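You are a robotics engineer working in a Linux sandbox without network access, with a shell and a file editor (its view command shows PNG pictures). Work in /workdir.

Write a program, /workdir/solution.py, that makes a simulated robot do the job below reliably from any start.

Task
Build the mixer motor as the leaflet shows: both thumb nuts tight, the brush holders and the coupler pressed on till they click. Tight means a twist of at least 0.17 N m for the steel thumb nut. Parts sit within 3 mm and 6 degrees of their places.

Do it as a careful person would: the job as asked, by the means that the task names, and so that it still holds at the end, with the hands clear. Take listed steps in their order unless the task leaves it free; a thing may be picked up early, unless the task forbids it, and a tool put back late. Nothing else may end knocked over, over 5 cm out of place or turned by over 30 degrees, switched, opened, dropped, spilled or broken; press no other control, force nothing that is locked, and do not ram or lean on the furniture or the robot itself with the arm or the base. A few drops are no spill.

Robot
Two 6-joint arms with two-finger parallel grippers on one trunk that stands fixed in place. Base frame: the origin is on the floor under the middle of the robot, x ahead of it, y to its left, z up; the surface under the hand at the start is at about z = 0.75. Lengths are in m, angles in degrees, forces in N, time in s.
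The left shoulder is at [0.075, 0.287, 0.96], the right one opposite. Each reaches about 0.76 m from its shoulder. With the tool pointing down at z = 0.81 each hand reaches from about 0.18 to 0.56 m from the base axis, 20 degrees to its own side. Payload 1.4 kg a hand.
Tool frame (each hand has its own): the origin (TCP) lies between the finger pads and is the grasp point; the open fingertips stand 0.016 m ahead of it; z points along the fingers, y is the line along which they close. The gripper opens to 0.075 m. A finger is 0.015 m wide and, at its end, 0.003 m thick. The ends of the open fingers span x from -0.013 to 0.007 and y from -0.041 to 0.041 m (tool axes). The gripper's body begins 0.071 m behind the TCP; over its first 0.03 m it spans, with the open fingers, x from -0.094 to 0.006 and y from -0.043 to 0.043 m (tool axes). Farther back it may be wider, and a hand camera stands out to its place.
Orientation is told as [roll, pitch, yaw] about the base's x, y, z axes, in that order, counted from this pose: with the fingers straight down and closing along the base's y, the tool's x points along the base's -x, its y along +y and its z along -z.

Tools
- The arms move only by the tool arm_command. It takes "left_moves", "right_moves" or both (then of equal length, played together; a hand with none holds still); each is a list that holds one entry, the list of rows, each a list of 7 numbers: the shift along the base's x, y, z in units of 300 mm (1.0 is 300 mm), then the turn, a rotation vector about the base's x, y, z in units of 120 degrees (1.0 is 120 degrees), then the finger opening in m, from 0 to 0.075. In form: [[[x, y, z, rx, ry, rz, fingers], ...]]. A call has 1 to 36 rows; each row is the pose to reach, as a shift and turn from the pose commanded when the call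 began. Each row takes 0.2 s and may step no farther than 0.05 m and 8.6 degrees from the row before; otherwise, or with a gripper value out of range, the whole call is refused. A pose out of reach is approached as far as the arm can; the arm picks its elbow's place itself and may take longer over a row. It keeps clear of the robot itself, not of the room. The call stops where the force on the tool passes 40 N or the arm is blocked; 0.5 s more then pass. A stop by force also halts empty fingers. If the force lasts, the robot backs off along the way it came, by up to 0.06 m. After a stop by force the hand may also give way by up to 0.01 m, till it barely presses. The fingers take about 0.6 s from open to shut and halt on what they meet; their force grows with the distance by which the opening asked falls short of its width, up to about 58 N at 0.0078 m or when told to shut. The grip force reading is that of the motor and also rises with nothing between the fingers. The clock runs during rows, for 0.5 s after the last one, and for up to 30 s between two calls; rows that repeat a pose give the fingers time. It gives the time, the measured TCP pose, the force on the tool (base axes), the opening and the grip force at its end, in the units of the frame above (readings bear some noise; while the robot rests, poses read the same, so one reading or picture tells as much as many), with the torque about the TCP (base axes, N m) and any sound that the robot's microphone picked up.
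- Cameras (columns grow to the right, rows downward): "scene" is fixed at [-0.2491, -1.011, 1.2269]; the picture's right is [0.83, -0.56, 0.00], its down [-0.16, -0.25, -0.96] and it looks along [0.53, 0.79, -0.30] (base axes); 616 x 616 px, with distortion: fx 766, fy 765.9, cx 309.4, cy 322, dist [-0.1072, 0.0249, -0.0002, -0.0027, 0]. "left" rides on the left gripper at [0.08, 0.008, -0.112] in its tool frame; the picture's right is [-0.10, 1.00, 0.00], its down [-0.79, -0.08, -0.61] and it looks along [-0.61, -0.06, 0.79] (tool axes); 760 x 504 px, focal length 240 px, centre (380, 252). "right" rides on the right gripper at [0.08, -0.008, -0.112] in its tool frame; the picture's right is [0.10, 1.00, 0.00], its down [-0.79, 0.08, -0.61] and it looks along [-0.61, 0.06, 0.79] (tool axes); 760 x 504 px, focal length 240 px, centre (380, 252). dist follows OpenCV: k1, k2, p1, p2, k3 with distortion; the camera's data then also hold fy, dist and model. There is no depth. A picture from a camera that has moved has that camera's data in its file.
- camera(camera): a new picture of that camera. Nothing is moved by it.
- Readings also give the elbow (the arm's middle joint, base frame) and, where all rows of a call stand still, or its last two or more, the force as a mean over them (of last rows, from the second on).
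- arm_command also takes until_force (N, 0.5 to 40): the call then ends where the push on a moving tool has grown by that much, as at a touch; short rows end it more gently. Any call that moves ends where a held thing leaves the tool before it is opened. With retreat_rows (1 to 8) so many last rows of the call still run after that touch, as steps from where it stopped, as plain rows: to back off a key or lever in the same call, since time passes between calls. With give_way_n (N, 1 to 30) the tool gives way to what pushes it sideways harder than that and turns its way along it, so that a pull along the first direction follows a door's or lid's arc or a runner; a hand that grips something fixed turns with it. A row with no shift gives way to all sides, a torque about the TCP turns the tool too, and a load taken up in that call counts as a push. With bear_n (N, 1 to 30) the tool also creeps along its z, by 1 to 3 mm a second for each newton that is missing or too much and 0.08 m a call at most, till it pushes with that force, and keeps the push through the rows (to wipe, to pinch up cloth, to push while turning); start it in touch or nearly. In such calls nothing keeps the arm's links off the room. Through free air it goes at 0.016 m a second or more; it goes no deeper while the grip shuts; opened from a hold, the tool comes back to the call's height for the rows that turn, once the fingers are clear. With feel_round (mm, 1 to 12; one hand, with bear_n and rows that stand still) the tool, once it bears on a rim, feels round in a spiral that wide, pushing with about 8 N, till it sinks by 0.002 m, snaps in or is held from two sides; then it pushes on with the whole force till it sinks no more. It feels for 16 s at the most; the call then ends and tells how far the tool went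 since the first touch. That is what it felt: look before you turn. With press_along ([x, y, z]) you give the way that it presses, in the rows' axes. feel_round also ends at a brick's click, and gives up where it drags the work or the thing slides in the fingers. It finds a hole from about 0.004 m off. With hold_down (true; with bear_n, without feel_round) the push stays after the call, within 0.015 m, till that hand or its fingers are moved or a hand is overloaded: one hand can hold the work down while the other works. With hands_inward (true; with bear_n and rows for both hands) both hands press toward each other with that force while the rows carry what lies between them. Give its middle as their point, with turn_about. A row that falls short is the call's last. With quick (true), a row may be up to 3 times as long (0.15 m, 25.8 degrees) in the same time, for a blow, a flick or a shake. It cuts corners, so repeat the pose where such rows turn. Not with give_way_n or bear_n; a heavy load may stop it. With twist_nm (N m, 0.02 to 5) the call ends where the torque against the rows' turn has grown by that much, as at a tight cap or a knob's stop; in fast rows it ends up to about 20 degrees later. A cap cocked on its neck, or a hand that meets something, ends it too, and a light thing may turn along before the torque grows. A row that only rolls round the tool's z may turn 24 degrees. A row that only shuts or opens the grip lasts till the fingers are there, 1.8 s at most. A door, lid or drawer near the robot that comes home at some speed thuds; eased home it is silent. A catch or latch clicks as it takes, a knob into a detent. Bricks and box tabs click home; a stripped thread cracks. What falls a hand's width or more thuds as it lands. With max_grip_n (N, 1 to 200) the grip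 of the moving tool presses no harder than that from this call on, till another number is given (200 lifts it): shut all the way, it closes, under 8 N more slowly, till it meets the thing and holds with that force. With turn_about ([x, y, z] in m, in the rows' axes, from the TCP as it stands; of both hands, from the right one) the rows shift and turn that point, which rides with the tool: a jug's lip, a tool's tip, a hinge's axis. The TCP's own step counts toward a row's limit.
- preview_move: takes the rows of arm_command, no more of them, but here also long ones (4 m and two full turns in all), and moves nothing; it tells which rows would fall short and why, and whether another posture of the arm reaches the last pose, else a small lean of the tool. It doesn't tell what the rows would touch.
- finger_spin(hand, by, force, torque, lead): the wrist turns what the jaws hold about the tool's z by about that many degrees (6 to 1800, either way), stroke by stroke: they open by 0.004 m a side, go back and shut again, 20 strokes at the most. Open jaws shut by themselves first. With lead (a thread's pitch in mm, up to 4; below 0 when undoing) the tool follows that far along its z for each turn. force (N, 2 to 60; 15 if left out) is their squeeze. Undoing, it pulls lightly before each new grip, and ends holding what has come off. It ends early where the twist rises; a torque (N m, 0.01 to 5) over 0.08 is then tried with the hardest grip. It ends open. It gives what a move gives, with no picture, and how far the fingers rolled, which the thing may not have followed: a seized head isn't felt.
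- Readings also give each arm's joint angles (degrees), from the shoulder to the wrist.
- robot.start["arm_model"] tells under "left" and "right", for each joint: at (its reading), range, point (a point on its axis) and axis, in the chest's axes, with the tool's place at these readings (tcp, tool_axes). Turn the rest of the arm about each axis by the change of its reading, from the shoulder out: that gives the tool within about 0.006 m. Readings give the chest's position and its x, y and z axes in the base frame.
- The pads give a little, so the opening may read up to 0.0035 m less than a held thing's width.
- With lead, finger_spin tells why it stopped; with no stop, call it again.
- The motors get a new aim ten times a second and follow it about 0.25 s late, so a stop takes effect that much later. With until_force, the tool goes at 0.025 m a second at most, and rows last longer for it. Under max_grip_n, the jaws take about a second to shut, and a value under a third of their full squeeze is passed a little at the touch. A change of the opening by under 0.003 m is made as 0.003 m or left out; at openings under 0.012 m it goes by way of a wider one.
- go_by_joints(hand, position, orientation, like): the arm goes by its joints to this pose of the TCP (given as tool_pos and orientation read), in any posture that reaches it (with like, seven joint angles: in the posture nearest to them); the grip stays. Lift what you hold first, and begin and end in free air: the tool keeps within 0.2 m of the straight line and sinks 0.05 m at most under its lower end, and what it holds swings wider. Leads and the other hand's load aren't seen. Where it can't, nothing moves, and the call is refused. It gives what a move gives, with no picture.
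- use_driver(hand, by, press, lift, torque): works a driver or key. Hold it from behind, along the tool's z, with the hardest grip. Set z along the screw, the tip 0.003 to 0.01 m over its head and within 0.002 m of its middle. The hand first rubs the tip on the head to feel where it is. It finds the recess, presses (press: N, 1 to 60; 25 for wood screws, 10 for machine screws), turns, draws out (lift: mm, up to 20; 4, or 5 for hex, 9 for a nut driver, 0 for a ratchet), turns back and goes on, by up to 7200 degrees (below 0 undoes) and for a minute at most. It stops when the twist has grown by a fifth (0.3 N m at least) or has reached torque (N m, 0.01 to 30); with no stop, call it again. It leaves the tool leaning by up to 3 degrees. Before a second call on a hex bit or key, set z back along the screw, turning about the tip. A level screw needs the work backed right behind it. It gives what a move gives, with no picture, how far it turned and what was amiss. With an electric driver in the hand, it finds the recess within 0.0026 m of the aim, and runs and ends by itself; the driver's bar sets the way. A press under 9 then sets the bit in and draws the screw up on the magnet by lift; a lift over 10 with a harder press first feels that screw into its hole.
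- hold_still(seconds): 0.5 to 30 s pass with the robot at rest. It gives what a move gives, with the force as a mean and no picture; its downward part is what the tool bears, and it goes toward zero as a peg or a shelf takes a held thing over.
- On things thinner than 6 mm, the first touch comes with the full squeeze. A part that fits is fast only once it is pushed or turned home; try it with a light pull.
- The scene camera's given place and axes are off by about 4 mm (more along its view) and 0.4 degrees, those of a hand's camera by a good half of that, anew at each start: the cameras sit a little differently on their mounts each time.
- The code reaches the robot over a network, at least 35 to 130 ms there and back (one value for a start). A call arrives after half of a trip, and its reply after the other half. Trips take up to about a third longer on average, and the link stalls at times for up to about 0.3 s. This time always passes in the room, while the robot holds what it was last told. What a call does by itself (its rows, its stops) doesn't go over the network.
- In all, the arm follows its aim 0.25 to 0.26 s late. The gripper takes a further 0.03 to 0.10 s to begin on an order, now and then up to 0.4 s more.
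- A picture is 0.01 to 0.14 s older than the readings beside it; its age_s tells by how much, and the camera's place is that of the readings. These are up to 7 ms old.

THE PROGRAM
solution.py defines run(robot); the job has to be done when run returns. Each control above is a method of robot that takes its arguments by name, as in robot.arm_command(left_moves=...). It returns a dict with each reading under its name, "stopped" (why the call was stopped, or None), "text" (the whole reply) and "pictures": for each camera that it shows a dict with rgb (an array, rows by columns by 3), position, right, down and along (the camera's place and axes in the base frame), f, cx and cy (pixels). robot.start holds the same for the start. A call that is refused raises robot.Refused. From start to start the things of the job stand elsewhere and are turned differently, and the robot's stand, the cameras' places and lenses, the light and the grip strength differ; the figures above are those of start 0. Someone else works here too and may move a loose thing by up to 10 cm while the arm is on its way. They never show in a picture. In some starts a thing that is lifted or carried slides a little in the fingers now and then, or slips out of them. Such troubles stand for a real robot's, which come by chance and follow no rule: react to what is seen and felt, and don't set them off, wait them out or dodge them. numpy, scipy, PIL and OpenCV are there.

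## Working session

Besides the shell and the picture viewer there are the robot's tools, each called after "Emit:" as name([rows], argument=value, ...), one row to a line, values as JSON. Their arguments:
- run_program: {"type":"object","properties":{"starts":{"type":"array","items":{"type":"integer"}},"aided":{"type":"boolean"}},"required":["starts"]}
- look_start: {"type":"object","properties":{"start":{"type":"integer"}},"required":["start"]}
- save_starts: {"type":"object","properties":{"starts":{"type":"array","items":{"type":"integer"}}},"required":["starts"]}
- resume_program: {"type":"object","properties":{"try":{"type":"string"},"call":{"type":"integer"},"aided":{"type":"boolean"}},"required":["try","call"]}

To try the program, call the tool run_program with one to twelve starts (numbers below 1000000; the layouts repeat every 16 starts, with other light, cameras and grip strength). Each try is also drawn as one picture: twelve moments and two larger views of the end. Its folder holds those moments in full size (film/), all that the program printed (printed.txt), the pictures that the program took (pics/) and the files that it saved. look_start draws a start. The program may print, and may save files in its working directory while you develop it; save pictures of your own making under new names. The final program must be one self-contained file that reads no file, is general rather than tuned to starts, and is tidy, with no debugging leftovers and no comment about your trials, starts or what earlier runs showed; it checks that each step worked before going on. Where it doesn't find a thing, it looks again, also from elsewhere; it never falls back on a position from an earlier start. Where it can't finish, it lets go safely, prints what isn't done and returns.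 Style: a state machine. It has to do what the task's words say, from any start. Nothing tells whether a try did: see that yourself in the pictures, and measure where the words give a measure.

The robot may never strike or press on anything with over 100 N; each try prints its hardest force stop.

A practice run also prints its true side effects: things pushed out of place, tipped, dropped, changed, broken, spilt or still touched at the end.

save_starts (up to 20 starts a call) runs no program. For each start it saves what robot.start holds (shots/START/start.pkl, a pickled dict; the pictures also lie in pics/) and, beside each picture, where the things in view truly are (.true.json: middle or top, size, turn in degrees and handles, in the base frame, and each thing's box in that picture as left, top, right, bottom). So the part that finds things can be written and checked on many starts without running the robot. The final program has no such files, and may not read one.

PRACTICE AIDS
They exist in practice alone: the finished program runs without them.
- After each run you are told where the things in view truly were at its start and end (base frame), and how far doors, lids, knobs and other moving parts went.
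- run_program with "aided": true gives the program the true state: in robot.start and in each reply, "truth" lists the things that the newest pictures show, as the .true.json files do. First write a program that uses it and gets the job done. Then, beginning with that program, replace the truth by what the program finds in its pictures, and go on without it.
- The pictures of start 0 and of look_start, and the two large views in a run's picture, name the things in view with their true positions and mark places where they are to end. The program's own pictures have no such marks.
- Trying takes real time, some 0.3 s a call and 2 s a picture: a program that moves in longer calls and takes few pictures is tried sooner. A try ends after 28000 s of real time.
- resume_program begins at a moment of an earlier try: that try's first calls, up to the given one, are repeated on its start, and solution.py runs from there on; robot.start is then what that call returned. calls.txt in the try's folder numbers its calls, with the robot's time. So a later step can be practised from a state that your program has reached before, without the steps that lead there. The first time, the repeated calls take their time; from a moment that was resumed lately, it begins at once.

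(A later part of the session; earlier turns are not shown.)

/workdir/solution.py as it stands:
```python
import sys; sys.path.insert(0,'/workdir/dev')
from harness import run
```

```bash
cd /workdir; cat src/f_calibrate.py src/g_fit.py src/h_find.py
```

```text
# ---------------------------------------------------------------- calibration from the survey's pictures

def find_tracks(views):
    """Spots seen in several views: view index, spot index and pixel of each sighting."""
    sift = cv2.SIFT_create(1100, contrastThreshold=0.012, enable_precise_upscale=True)
    pixels, looks = [], []
    for view in views:
        keys, look = sift.detectAndCompute(cv2.cvtColor(view.rgb, cv2.COLOR_RGB2GRAY), view.open_field)
        pixels.append(np.array([key.pt for key in keys]).reshape(-1, 2))
        looks.append(np.sqrt(look / look.sum(1, keepdims=True)) if keys else np.zeros((0, 128), np.float32))
    first = np.cumsum([0] + [len(p) for p in pixels])
    rays = [unit(view.rays(p)) for view, p in zip(views, pixels)]
    links = [np.zeros((0, 2), int)]
    for i, j in zip(*np.triu_indices(len(views), 1)):
        if length(views[i].eye - views[j].eye) > 0.45 or min(len(pixels[i]), len(pixels[j])) < 12:
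            continue
        likeness = looks[i] @ looks[j].T
        a, b = np.arange(len(likeness)), likeness.argmax(1)
        mutual, best = likeness.argmax(0)[b] == a, likeness[a, b]
        likeness[a, b] = 0
        meet = np.abs(np.cross(rays[i], rays[j][b]) @ unit(views[j].eye - views[i].eye)) < 0.13
        keep = mutual & meet & (1 - best < 0.6 * (1 - likeness.max(1)))
        if keep.sum() >= 12:
            a, b = a[keep], b[keep]
            flat = [(pixels[k][m] - views[k].centre) / views[k].focal for k, m in ((i, a), (j, b))]
            fits = cv2.findEssentialMat(*flat, np.eye(3), cv2.RANSAC, 0.99, 0.8 / views[i].focal, 200)[1]
            if fits is not None and fits.sum() >= 10:
                links.append(np.c_[a + first[i], b + first[j]][fits.ravel() > 0])
    links = np.vstack(links)
    spot = connected_components(sparse.coo_matrix((np.ones(len(links)), links.T), (first[-1],) * 2), False)[1]
    seen_in = np.repeat(np.arange(len(views)), np.diff(first))
    view_count = np.bincount(np.unique(np.c_[spot, seen_in], axis=0)[:, 0])
    keep = ((view_count >= 2) & (view_count >= 0.85 * np.bincount(spot)))[spot]
    return seen_in[keep], np.unique(spot[keep], return_inverse=True)[1], np.vstack(pixels)[keep]


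def summed(index, values, count):
    return (sparse.csr_matrix((np.ones(len(index)), (index, np.arange(len(index)))), (count, len(index)))
            @ values.reshape(len(index), -1)).reshape((count,) + values.shape[1:])


def adjust_cameras(views, calibrations, information, pull):
    """One Gauss-Newton step on the views' places and the arms' calibrations, given what the pictures ask
    of the places (in mm and degrees). Returns the places' steps."""
    count, size = 6 * len(views), len(Calibration.SPREAD)
    H, g = np.zeros((count + 2 * size,) * 2), np.zeros(count + 2 * size)
    H[:count, :count], g[:count] = information, pull
    columns = {hand: count + k * size + np.arange(size) for k, hand in enumerate(SIDES)}
    for hand, own in columns.items():
        values = calibrations[hand].values
        H[own, own] += Calibration.SPREAD ** -2
        g[own] += (Calibration.USUAL - values) / Calibration.SPREAD ** 2
        taken = [i for i, view in enumerate(views) if view.hand == hand]
        if not taken:
            continue
        joints = np.array([views[i].joints for i in taken])
        trials = [Calibration(hand, values + step) for step in np.vstack([np.zeros(size), 1e-3 * np.eye(size)])]
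        expected, *varied = (trial.tool_at(joints) @ trial.mount for trial in trials)
        slopes = np.stack([gap(expected, other) / STEP * 1e3 for other in varied], -1)
        misses = gap(expected, np.array([views[i].camera for i in taken])) / STEP
        for i, slope, miss in zip(taken, slopes, misses):
            J, used = np.c_[-np.eye(6), slope] / VIEW_SLACK[:, None], np.r_[6 * i + np.arange(6), own]
            H[np.ix_(used, used)] += J.T @ J
            g[used] += J.T @ (miss / VIEW_SLACK)
    step = np.linalg.solve(H, g)
    for hand, own in columns.items():
        calibrations[hand] = Calibration(hand, calibrations[hand].values + step[own])
    steps = step[:count].reshape(-1, 6)
    for view, own in zip(views, steps):
        view.camera, view.mount = nudged(view.camera, own * STEP), calibrations[view.hand].mount
    return steps


def calibrate_by_spots(views, calibrations):
    """Bundle adjustment on textured spots. Returns the well-known spots, and what they tell of the views' places."""
    seen_in, spot, pixels = find_tracks(views)
    count, groups = spot.max() + 1, [seen_in == i for i in range(len(views))]
    block_rows = 6 * seen_in[:, None, None] + np.arange(6)[:, None] + np.zeros(3, int)
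    block_columns = 3 * spot[:, None, None] + np.arange(3) + np.zeros((6, 1), int)

    def blocks(values):
        return sparse.csr_matrix((values.ravel(), (block_rows.ravel(), block_columns.ravel())),
                                 (6 * len(views), 3 * count))

    def each(function, values):
        return np.concatenate([function(view, values[group]) for view, group in zip(views, groups)])

    for tolerance in (12, 5, 2, 1, 0.7, 0.7):
        eyes, rays = np.array([view.eye for view in views])[seen_in], unit(each(View.rays, pixels))
        across = np.eye(3) - rays[:, :, None] * rays[:, None] + 1e-6 * np.eye(3)
        places = np.linalg.solve(summed(spot, across, count), summed(spot, across @ (eyes + rays)[..., None], count))[..., 0]
        for _ in range(3):
            points = places[spot]
            miss = pixels - each(View.project, points)
            weight = (each(View.local, points)[:, 2] > 0.05) / (1 + (length(miss) / tolerance) ** 2) / tolerance ** 2
            to_point = each(View.slopes, points) * MM
            arms = (points - np.array([view.eye for view in views])[seen_in]) / MM
            to_view = -np.dstack([to_point, np.cross(arms[:, None], to_point) * np.radians(1)])
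            point_T, view_T = (np.swapaxes(J, 1, 2) * weight[:, None, None] for J in (to_point, to_view))
            V = summed(spot, point_T @ to_point, count) + 1e-5 * np.eye(3)
            point_pull = summed(spot, point_T @ miss[..., None], count)[..., 0]
            V, link = np.linalg.inv(V), view_T @ to_point
            W, Y = blocks(link), blocks(link @ V[spot])
            information = (sparse.block_diag(summed(seen_in, view_T @ to_view, len(views))) - Y @ W.T).toarray()
            pull = summed(seen_in, view_T @ miss[..., None], len(views)).ravel() - Y @ point_pull.ravel()
            steps = adjust_cameras(views, calibrations, information, pull)
            places += (V @ (point_pull - (W.T @ steps.ravel()).reshape(-1, 3))[..., None])[..., 0] * MM
    agree = np.bincount(spot, length(miss) < 1.0)
    sure = (agree >= np.maximum(2, 0.7 * np.bincount(spot))) & (np.trace(V, axis1=1, axis2=2) < 5 ** 2)
    return places[sure], (information, pull - information @ steps.ravel())


# ---------------------------------------------------------------- fitting models to pictures

ON_BENCH = np.array([20, 20, 0.3, 0.1, 0.1, 20.0])      # how far a pose may be off, in mm and degrees
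AS_SEEN = np.array([2.5, 2.5, 1.2, 0.25, 0.25, 10])     # the same for a known thing, with the camera's error
FOUND, FAINT = 0.22, 0.14                               # how well a thing that is seen matches, and one that may be


class Sighting:
    """The edges of one thing that should show in one view."""

    def __init__(self, view, thing, others=()):
        self.view, shape = view, thing.kind.shape
        points, tangents = shape.outline(carry(inverse(thing.pose), view.eye))
        placed = carry(thing.pose, points)
        keep = view.covers(placed)
        if keep.any():
            keep[keep] = ~view.behind(placed[keep], in_line(view.eye, thing, others))
        self.share = keep.mean()
        self.points, self.tangents = points[keep], tangents[keep]
        run = (view.slopes(placed[keep]) @ (self.tangents @ thing.pose[:3, :3].T)[..., None])[..., 0]
        self.weights = np.minimum(length(run) * shape.spacing * MM / 2.5, 1)
        self.along = unit(run)
        self.across = self.along[:, ::-1] * [1, -1]
        self.size = self.weights.sum()

    def scores(self, poses):
        """For each pose, how much of the outline lies on edges of the right direction."""
        pick = slice(None, None, len(self.points) // 120 + 1)
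        field = sample(self.view.edge_field, self.view.project(carry(poses, self.points[pick])))
        x, y = self.across[pick].T
        return (field * np.c_[x * x - y * y, 2 * x * y]).sum(-1) @ self.weights[pick] * pick.step

    def misses(self, T, reach):
        """Pixels from each model point to the edge that fits it best, and how clear that edge is."""
        steps = np.arange(-reach - 1, reach + 1.01, 0.5)
        line = self.view.project(carry(T, self.points))[:, None] + steps[:, None] * self.across[:, None]
        tones = sum(sample(self.view.tones, line + k * self.along[:, None]) / 3 / TONE_SCALE for k in (-0.8, 0, 0.8))
        slope = length(tones[:, 2:] - tones[:, :-2])
        before, here, after = slope[:, :-2], slope[:, 1:-1], slope[:, 2:]
        miss = steps[2:-2] + 0.25 * (before - after) / np.minimum(before + after - 2 * here, -1e-9)
        clear = ((here > before) & (here >= after)) * here ** 2 / (here ** 2 + 0.07 ** 2)
        best = np.arange(len(miss)), (clear * here ** 0.3 * np.exp(-0.5 * (miss / (0.6 * reach)) ** 2)).argmax(1)
        return np.clip(miss[best], -reach, reach), clear[best]

    def terms(self, T, reach):
        """Normal equations for a step (mm, degrees) of T."""
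        miss, clear = self.misses(T, reach)
        placed = carry(T, self.points)
        J = (self.across[:, None] @ self.view.slopes(placed))[:, 0]
        J = np.c_[J, np.cross(placed - T[:3, 3], J)] * STEP
        weighted = J.T * (self.weights * clear / (1 + (miss / (0.3 * reach)) ** 2))
        return weighted @ J, weighted @ miss

    def match(self, T):
        """The weight of the model points that lie on an edge, beyond those that would by chance."""
        miss, clear = self.misses(T, 2.5)
        close = max(0.6, 0.4 * MM * self.view.focal / self.view.local(T[:3, 3])[2])
        return self.weights @ (clear * (1.4 * np.exp(-0.5 * (miss / close) ** 2) - 0.4))


def in_line(eye, thing, others):
    """Those of the others that may stand between eye and thing."""
    sight, found = thing.middle - eye, []
    for other in others:
        to_other = other.middle - eye
        along = np.clip(to_other @ sight / (sight @ sight), 0, 1)
        if other is not thing and length(to_other - along * sight) < other.kind.extent + thing.kind.extent:
            found.append(other)
    return found


def sightings(thing, views, others=(), most=6):
    """The views that show most of the thing."""
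    near = [view for view in views if view.local(thing.middle)[2] > 0.03 and length(view.eye - thing.middle) < 0.6]
    found = [Sighting(view, thing, others) for view in near if view.covers(thing.skin[::5]).any()]
    return sorted((s for s in found if s.size > (4 if s.share > 0.25 else 50)), key=lambda s: -s.size)[:most]


def refine(thing, seen, spread, reaches=(3, 2.5, 2, 1.5, 1.5), expected=None, axes=np.eye(3)):
    """Moves the thing onto the edges seen. spread, in the given axes, tells how far it may be from expected."""
    if not seen:
        return 0.0
    expected = thing.pose if expected is None else expected
    frame = np.kron(np.eye(2), axes)
    prior, slack = frame @ np.diag(spread ** -2.0) @ frame.T, np.diag(VIEW_SLACK[:3] ** -2)
    shifts = np.zeros((len(seen), 3))
    for reach in reaches:
        H, g, own = prior.copy(), prior @ (gap(thing.pose, expected) / STEP), []
        for sighting, shift in zip(seen, shifts):
            Hv, gv = sighting.terms(shifted(thing.pose, shift * MM), reach)
            K = np.linalg.solve(Hv[:3, :3] + slack, np.c_[Hv[:3], gv[:3] - slack @ shift]) * (len(seen) > 1)
            H, g = H + Hv - Hv[:, :3] @ K[:, :6], g + gv - Hv[:, :3] @ K[:, 6]
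            own.append(K)
        step = np.linalg.solve(H, g)
        thing.pose = nudged(thing.pose, step * STEP)
        shifts += [K[:, 6] - K[:, :6] @ step for K in own]
    matches = [s.match(shifted(thing.pose, shift * MM)) for s, shift in zip(seen, shifts)]
    return sum(matches) / sum(s.size for s in seen)


def steps_grid(*axes):
    """All pose steps that combine the given values (mm and degrees)."""
    return np.stack(np.meshgrid(*axes, indexing="ij"), -1).reshape(-1, 6) * STEP


def either_way(limit, step):
    return step * np.arange(-round(limit / step), round(limit / step) + 1)


def best_of(poses, seen):
    return poses[np.argmax(sum(sighting.scores(poses) for sighting in seen))]


def relocate(thing, views, others=(), reach=6.0):
    """Finds a thing on the bench near where it is thought to be. Returns how well it matches (0 to 1)."""
    seen = sightings(thing, views, others)
    if not seen:
        return 0.0
    fine = np.degrees(1.5 * MM / length((thing.skin - thing.middle)[:, :2]).max())
    turns = either_way(min(fine * max(3, reach / 1.5), 25), fine) if thing.turns else [0]
    shifts = either_way(reach, 1.0 if reach < 8 else 1.5)
    thing.pose = best_of(nudged(thing.settled, steps_grid(shifts, shifts, [0], [0], [0], turns)), seen[:3])
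    return refine(thing, sightings(thing, [s.view for s in seen], others) or seen, ON_BENCH)


def see_again(thing, view, others, reaches, least):
    """Finds a thing in one view, the nearest likeness first. Its pose takes in what the view's own place is off by."""
    before, best = thing.settled, (0.0, thing.pose)
    for reach in reaches:
        thing.pose = before
        relocate(thing, [view], others, reach)
        match = refine(thing, sightings(thing, [view], others), AS_SEEN, (2, 1.5, 1.5), before)
        if match > (best[0] + 0.15 if best[0] else least):
            best = match, thing.pose
        if match > 2 * FOUND:
            break
    thing.pose = best[1]
    return best[0]


def calibrate_by_things(views, calibrations, things, earlier):
    """Bundle adjustment on the things' edges, on top of the earlier equations: it ties the views to the bench."""
    seen = [sightings(thing, views, things, 8) for thing in things]
    moved = np.zeros(6 * len(views))
    for reach in (2.5, 2, 1.5, 1.5):
        information, pull, solutions = earlier[0].copy(), earlier[1] - earlier[0] @ moved, []
        for thing, own in zip(things, seen):
            H, link = np.diag(ON_BENCH ** -2.0), np.zeros((len(moved), 6))
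            g = H @ (gap(thing.pose, thing.settled) / STEP)
            for sighting in own:
                Hv, gv = sighting.terms(thing.pose, reach)
                lever, at = -np.eye(6), 6 * views.index(sighting.view) + np.arange(6)
                lever[:3, 3:] = np.cross(np.eye(3), thing.pose[:3, 3] - sighting.view.eye) * np.radians(1) / MM
                information[np.ix_(at, at)] += lever.T @ Hv @ lever
                pull[at] += lever.T @ gv
                H, g, link[at] = H + Hv, g + gv, lever.T @ Hv
            solutions.append(np.linalg.solve(H, np.c_[link.T, g]))
            information, pull = information - link @ solutions[-1][:, :-1], pull - link @ solutions[-1][:, -1]
        steps = adjust_cameras(views, calibrations, information, pull).ravel()
        moved += steps
        for thing, solution in zip(things, solutions):
            thing.pose = nudged(thing.pose, (solution[:, -1] - solution[:, :-1] @ steps) * STEP)


# ---------------------------------------------------------------- finding things on the bench

WORK_AREA = np.array([[0.15, -0.58], [0.74, 0.58]])
LEDGES = {"peg board": PLANK, "frame": PLATE_TOP, "motor": PLATE_TOP}       # mm; other things may lie on these


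class Relief:
    """The edges of several views, laid onto level planes over an area of the bench."""

    CELL = 2 * MM
    RIM = 56        # cells added all round, so that a thing may reach beyond the area

    def __init__(self, views, area):
        self.corner = area[0] - self.RIM * self.CELL
        self.inner = np.ceil((area[1] - area[0]) / self.CELL).astype(int)
        self.size = self.inner + 2 * self.RIM
        cells = np.stack(np.meshgrid(*map(np.arange, self.size)), -1)[::4, ::4]
        ground = np.dstack([self.corner + cells * self.CELL, np.full(cells.shape[:2], BENCH + 0.012)])
        cover = sum(view.sees(ground) * self.trust(view, ground) for view in views) + 0.15
        self.cover = cv2.resize(cv2.blur(cover, (3, 3)).astype(np.float32), tuple(self.size))[..., None]
        self.edges, self.levels = [np.concatenate(part) for part in zip(*map(self.edges_of, views))], {}

    @staticmethod
    def trust(view, points):
        """Rises to 1 with the number of pixels on a square millimetre."""
        depth = np.maximum(view.local(points)[..., 2], 0.02)
        return np.minimum((view.focal * 1.2 * MM) ** 2 * (view.eye[2] - BENCH) / depth ** 3, 1)

    def edges_of(self, view):
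        """Each edge point's place on the bench, its shift for a metre of height, its normal and its weight."""
        pixels, normal, weight = view.edgels
        rays, beside = view.rays(pixels), view.rays(pixels + np.c_[-np.sin(normal), np.cos(normal)])
        keep = (rays[:, 2] < -0.25) & (view.open_field[pixels[:, 1].astype(int), pixels[:, 0].astype(int)] > 0)
        slant, next_slant = (r[keep, :2] / r[keep, 2:] for r in (rays, beside))
        height = view.eye[2] - BENCH
        spots, run = view.eye[:2] - slant * height, (next_slant - slant) * height
        weight = weight[keep] * length(run) / self.CELL * self.trust(view, np.c_[spots, np.full(len(spots), BENCH)])
        near = (spots > self.corner).all(1) & (spots < self.corner + self.size * self.CELL).all(1)
        keep = near & (length(spots - view.eye[:2]) < 0.45)
        return spots[keep], slant[keep], np.arctan2(run[keep, 1], run[keep, 0]), weight[keep]

    def level(self, k):
        if k not in self.levels:
            spots, slant, direction, weight = self.edges
            cells = (spots + slant * k * self.CELL - self.corner) / self.CELL
            field = gather(cells, direction, weight, tuple(self.size[::-1]), 0.55) / self.cover
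            self.levels[k] = cv2.split(field)
        return self.levels[k]

    def sweep(self, kind, T):
        """For each cell, how well the level edges of a thing lying like T over that cell fit."""
        points, tangents = kind.shape.outline(carry(inverse(T), [0.002, 0.001, BENCH + 2]))
        points, tangents = carry(T, points) - BENCH * UP, tangents @ T[:3, :3].T
        flat = np.flatnonzero((np.abs(tangents[:, 2]) < 0.5) & (points[:, 2] > 2 * MM))
        flat = flat[np.linspace(0, len(flat) - 1, min(len(flat), 56)).astype(int)]
        total = np.zeros(self.inner[::-1], np.float32)
        for (i, j, k), (x, y) in zip(np.round(points[flat] / self.CELL).astype(int), unit(tangents[flat, :2])):
            for field, share in zip(self.level(k), (x * x - y * y, 2 * x * y)):
                cv2.scaleAdd(field[self.RIM + j:, self.RIM + i:][:self.inner[1], :self.inner[0]], share, total, total)
        return total / len(flat)

    def candidates(self, kind, rest, taken):
        """Things of the kind, resting so, at free places where they fit; the best first."""
        period = kind.period if rest[0] != 90 else 180 if kind.reversible else 360
        yaws = spaced(0, period, min(np.degrees(3 * MM / kind.extent), 15))[:-1] if period else [0]
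        best, best_yaw = np.full(self.inner[::-1], -1, np.float32), np.zeros(self.inner[::-1], np.float32)
        for yaw in yaws:
            total = self.sweep(kind, kind.resting(rest, yaw, (0, 0)))
            best_yaw[total > best] = yaw
            np.maximum(best, total, out=best)
        rows, columns = np.nonzero((best >= cv2.dilate(best, np.ones((9, 9), np.uint8))) & (best > 0.04))
        order = np.argsort(-best[rows, columns])[:60]
        spots = self.corner + (np.c_[columns, rows][order] + self.RIM) * self.CELL
        things = (Thing(kind, kind.resting(rest, yaw, spot), rest) for yaw, spot in zip(best_yaw[rows, columns][order], spots))
        return (thing for thing in things if not crowded(thing, taken))


def colour_fit(thing, views, others=()):
    """How like the thing's own colour its marked places look (0 to 1)."""
    shape, fits = thing.kind.shape, []
    if shape.colour is None:
        return 1.0
    marks = carry(thing.pose, shape.marks)
    for view in views:
        shown = (view.covers(marks) & ~hidden(carry(inverse(thing.pose), view.eye), shape.marks, shape.solids, MM)
                 & ~view.behind(marks, in_line(view.eye, thing, others)))
        if shown.any():
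            red, green, blue = np.log((np.median(view.colours(marks[shown]), 0) + 5) / (shape.colour + 5))
            fits.append(np.exp(-0.5 * ((green / 0.6) ** 2 + ((red - green) / 0.22) ** 2 + ((green - blue) / 0.27) ** 2)))
    return np.mean(fits) if fits else 0.5


def rate(thing, views, others=(), reach=3.0):
    """Settles the thing where it fits best nearby and rates it by edges and colour."""
    match = relocate(thing, views, others, reach)
    if match < FAINT:
        return 0.0
    return match * (0.4 + 0.6 * colour_fit(thing, [s.view for s in sightings(thing, views, others)], others))


def overlap(a, b):
    """Whether one of two things reaches well into the other; a peg may."""
    if length(a.middle - b.middle) > a.kind.extent + b.kind.extent:
        return False
    tests = [(b, a.skin)] if b.kind is BOARD else [(p, np.vstack([q.skin, q.middle])) for p, q in ((a, b), (b, a))]
    return any(depth_in(carry(inverse(p.pose), points), p.kind.shape.solids).max() > 2 * MM for p, points in tests)


def depth_in(points, solids):
    """How deep each point lies in the solids; outside them, about minus its distance."""
    return np.max([-(points @ planes[:, :3].T + planes[:, 3]).max(-1) for planes in solids], 0)


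def search(wanted, views, known, area=WORK_AREA, any_rest=False, least=FOUND):
    """Looks for things of the wanted kinds beside the known ones, the large ones first."""
    relief, found = wanted and Relief(views, area), []
    for group in (group for group in (KINDS[:2], KINDS[2:6], KINDS[6:]) if set(group) & set(wanted)):
        rated, taken = [], known + found
        ledges = [(base, Relief(views, bounds(base.skin))) for base in taken
                  if base.kind.name in LEDGES and (any_rest or base.kind is BOARD) and within(base.skin, area).any()]
        for kind in (kind for kind in group if kind in wanted):
            for tip, lift in kind.rests if any_rest else kind.rests[:1]:
                things = list(islice(relief.candidates(kind, (tip, lift), taken), 5 + len(wanted) // 3))
                for base, ledge in ledges:
                    on_ledge = ledge.candidates(kind, (tip, lift + LEDGES[base.kind.name]), taken)
                    things += islice((thing for thing in on_ledge if stands_over(thing, base)), 2)
                rated += [(rate(thing, views, taken), thing) for thing in things]
        for rating, thing in sorted(rated, key=lambda pair: -pair[0]):
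            room = sum(other.kind is thing.kind for other in found) < wanted.count(thing.kind)
            if rating > least and room and not crowded(thing, known + found):
                found.append(thing)
    return found


def lacking(kinds):
    """The kind of each thing of the job that is not among these."""
    return [kind for kind in KINDS for _ in range(kind.count - kinds.count(kind))]


def crowded(thing, others):
    return any(overlap(thing, other) for other in others)


def stands_over(thing, base):
    return depth_in(carry(inverse(base.pose), np.append(thing.middle[:2], BENCH + 4 * MM)), base.kind.shape.solids) > -MM


def bounds(points, margin=0.0):
    return np.array([points[:, :2].min(0) - margin, points[:, :2].max(0) + margin])


def within(points, area):
    return (points[..., :2] >= area[0]).all(-1) & (points[..., :2] <= area[1]).all(-1)
```

```bash
cd /workdir; cat dev/build.py; python3 -m pyflakes --version 2>&1 | head -1; cat src/*.py > /tmp/all.py; awk '{ if (length($0)>120) c++ } END {print c, "lines over 120"}' /tmp/all.py; awk 'length($0)>120 {print FILENAME":"FNR": "length($0)}' src/*.py | tr '\n' ' '; python3 - <<'E'
import ast,re,collections
s=open('/tmp/all.py').read();t=ast.parse(s)
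names=collections.Counter(re.findall(r'[A-Za-z_]\w*',s))
for n in ast.walk(t):
    if isinstance(n,(ast.FunctionDef,ast.ClassDef)) and names[n.name]==1: print('unused',n.name)
    if isinstance(n,ast.alias) and names[n.asname or n.name]==1: print('unused import',n.name)
    if isinstance(n,ast.Name) and isinstance(n.ctx,ast.Store) and names[n.id]==1: print('unused var',n.id)
    if isinstance(n,ast.Attribute) and isinstance(n.ctx,ast.Store) and names[n.attr]==1: print('unused attr',n.attr)
E
grep -h "SLIP" runs/0*/out.txt | grep Setback | sort | uniq -c; grep -l "SLIP" runs/0*/out.txt | wc -l
```

```text
import glob,sys
def source(): return ''.join(open(f).read() for f in sorted(glob.glob('/workdir/src/*.py')))
def load(ns):
    for f in sorted(glob.glob('/workdir/src/*.py')): exec(compile(open(f).read(),f,'exec'),ns)
if __name__=='__main__': open('/workdir/solution.py','w').write(source())
python3.13: No module named pyflakes
16 lines over 120
src/b_shape.py:50: 121 src/b_shape.py:86: 122 src/c_catalog.py:15: 125 src/e_view.py:119: 124 src/f_calibrate.py:93: 125 src/h_find.py:76: 127 src/h_find.py:91: 121 src/h_find.py:147: 121 src/i_hand.py:96: 122 src/i_hand.py:176: 121 src/j_world.py:31: 132 src/l_steps.py:127: 130 src/l_steps.py:140: 122 src/l_steps.py:157: 123 src/l_steps.py:160: 122 src/l_steps.py:199: 121 unused __post_init__
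unused regrip
unused recover
unused finish
0
```

```bash
cd /workdir; python3 - <<'E'
import re
for f,n in [('b_shape',50),('b_shape',86),('c_catalog',15),('e_view',119),('f_calibrate',93),('h_find',76),('h_find',91),('h_find',147),('i_hand',96),('i_hand',176),('j_world',31),('l_steps',127),('l_steps',140),('l_steps',157),('l_steps',160),('l_steps',199)]:
    pass
E
grep -h "Setback.*\(left the\|fingers\)" runs/0*/out.txt | sort | uniq -c; for f in $(grep -l "held thing left" runs/0*/out.txt); do grep -B0 -A14 "held thing left" $f | grep -i "UPDATE\|Setback" | head -2 | cut -c1-200 | sed "s|^|$f |"; done
```

```text
      1 Setback in BRING: the left hand was stopped: stopped in row 1 (left hand): the held thing left the tool; the commanded pose is now the measured one
      1 Setback in BRING: the left hand was stopped: stopped in row 4 (left hand): the held thing left the tool; the commanded pose is now the measured one
      1 Setback in BRING: the left hand was stopped: stopped in row 5 (left hand): the held thing left the tool; the commanded pose is now the measured one
      1 Setback in BRING: the left hand was stopped: stopped in row 6 (left hand): the held thing left the tool; the commanded pose is now the measured one
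      1 Setback in BRING: the right hand was stopped: stopped in row 5 (right hand): the held thing left the tool; the commanded pose is now the measured one
      1 Setback in FIT: the left hand was stopped: stopped in row 1 (left hand): the held thing left the tool; the commanded pose is now the measured one
      1 Setback in FIT: the left hand was stopped: stopped in row 4 (left hand): the held thing left the tool; the commanded pose is now the measured one
      1 Setback in FIT: the right hand was stopped: stopped in row 11 (right hand): the held thing left the tool; the commanded pose is now the measured one
      2 Setback in FIT: the right hand was stopped: stopped in row 5 (right hand): the held thing left the tool; the commanded pose is now the measured one
      1 Setback in FIT: the right hand was stopped: stopped in row 8 (right hand): the held thing left the tool; the commanded pose is now the measured one
      1 Setback in PICK: the left hand was stopped: stopped in row 4 (left hand): the held thing left the tool; the commanded pose is now the measured one
      1 Setback in PICK: the right hand was stopped: stopped in row 2 (right hand): the held thing left the tool; the commanded pose is now the measured one
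      1 Setback in SET_DOWN: the right hand was stopped: stopped in row 14 (right hand): the held thing left the tool; the commanded pose is now the measured one
runs/026_start33/out.txt Setback in FIT: the right hand was stopped: stopped in row 5 (right hand): the held thing left the tool; the commanded pose is now the measured one
runs/026_start33/out.txt    #377 UPDATE lost [] found [('brass pillar', array([ 0.41, -0.11,  0.76]), (90, 7))] missing []
runs/026_start36/out.txt Setback in FIT: the right hand was stopped: stopped in row 11 (right hand): the held thing left the tool; the commanded pose is now the measured one
runs/026_start36/out.txt    #553 UPDATE lost [] found [('thumb nut', array([ 0.46, -0.01,  0.76]), (90, 12.5))] missing []
runs/026_start37/out.txt Setback in FIT: the right hand was stopped: stopped in row 8 (right hand): the held thing left the tool; the commanded pose is now the measured one
runs/026_start37/out.txt    #122 UPDATE lost [] found [] missing ['bearing']
runs/028_start41/out.txt Setback in BRING: the left hand was stopped: stopped in row 6 (left hand): the held thing left the tool; the commanded pose is now the measured one
runs/028_start41/out.txt    #393 UPDATE lost [] found [('bridge', array([0.53, 0.27, 0.76]), (0, 0))] missing []
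runs/028_start45/out.txt Setback in BRING: the left hand was stopped: stopped in row 5 (left hand): the held thing left the tool; the commanded pose is now the measured one
runs/028_start45/out.txt    #725 UPDATE lost [] found [('fan', array([0.31, 0.33, 0.76]), (0, 0))] missing []
runs/029_start48/out.txt Setback in BRING: the left hand was stopped: stopped in row 4 (left hand): the held thing left the tool; the commanded pose is now the measured one
runs/029_start48/out.txt    #669 UPDATE lost [] found [('thumb nut', array([ 0.37, -0.04,  0.76]), (0, 0))] missing []
runs/029_start53/out.txt Setback in PICK: the left hand was stopped: stopped in row 4 (left hand): the held thing left the tool; the commanded pose is now the measured one
runs/029_start53/out.txt    #403 UPDATE lost [] found [('brass pillar', array([0.37, 0.  , 0.77]), (0, 0))] missing []
runs/030_start56/out.txt Setback in TIGHTEN: the left hand has no proper hold
runs/030_start56/out.txt Setback in TIGHTEN: the left hand has no proper hold
runs/030_start62/out.txt Setback in BRING: the right hand was stopped: stopped in row 5 (right hand): the held thing left the tool; the commanded pose is now the measured one
runs/030_start62/out.txt    #756 UPDATE lost [] found [('thumb nut', array([ 0.39, -0.19,  0.76]), (0, 0))] missing []
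```

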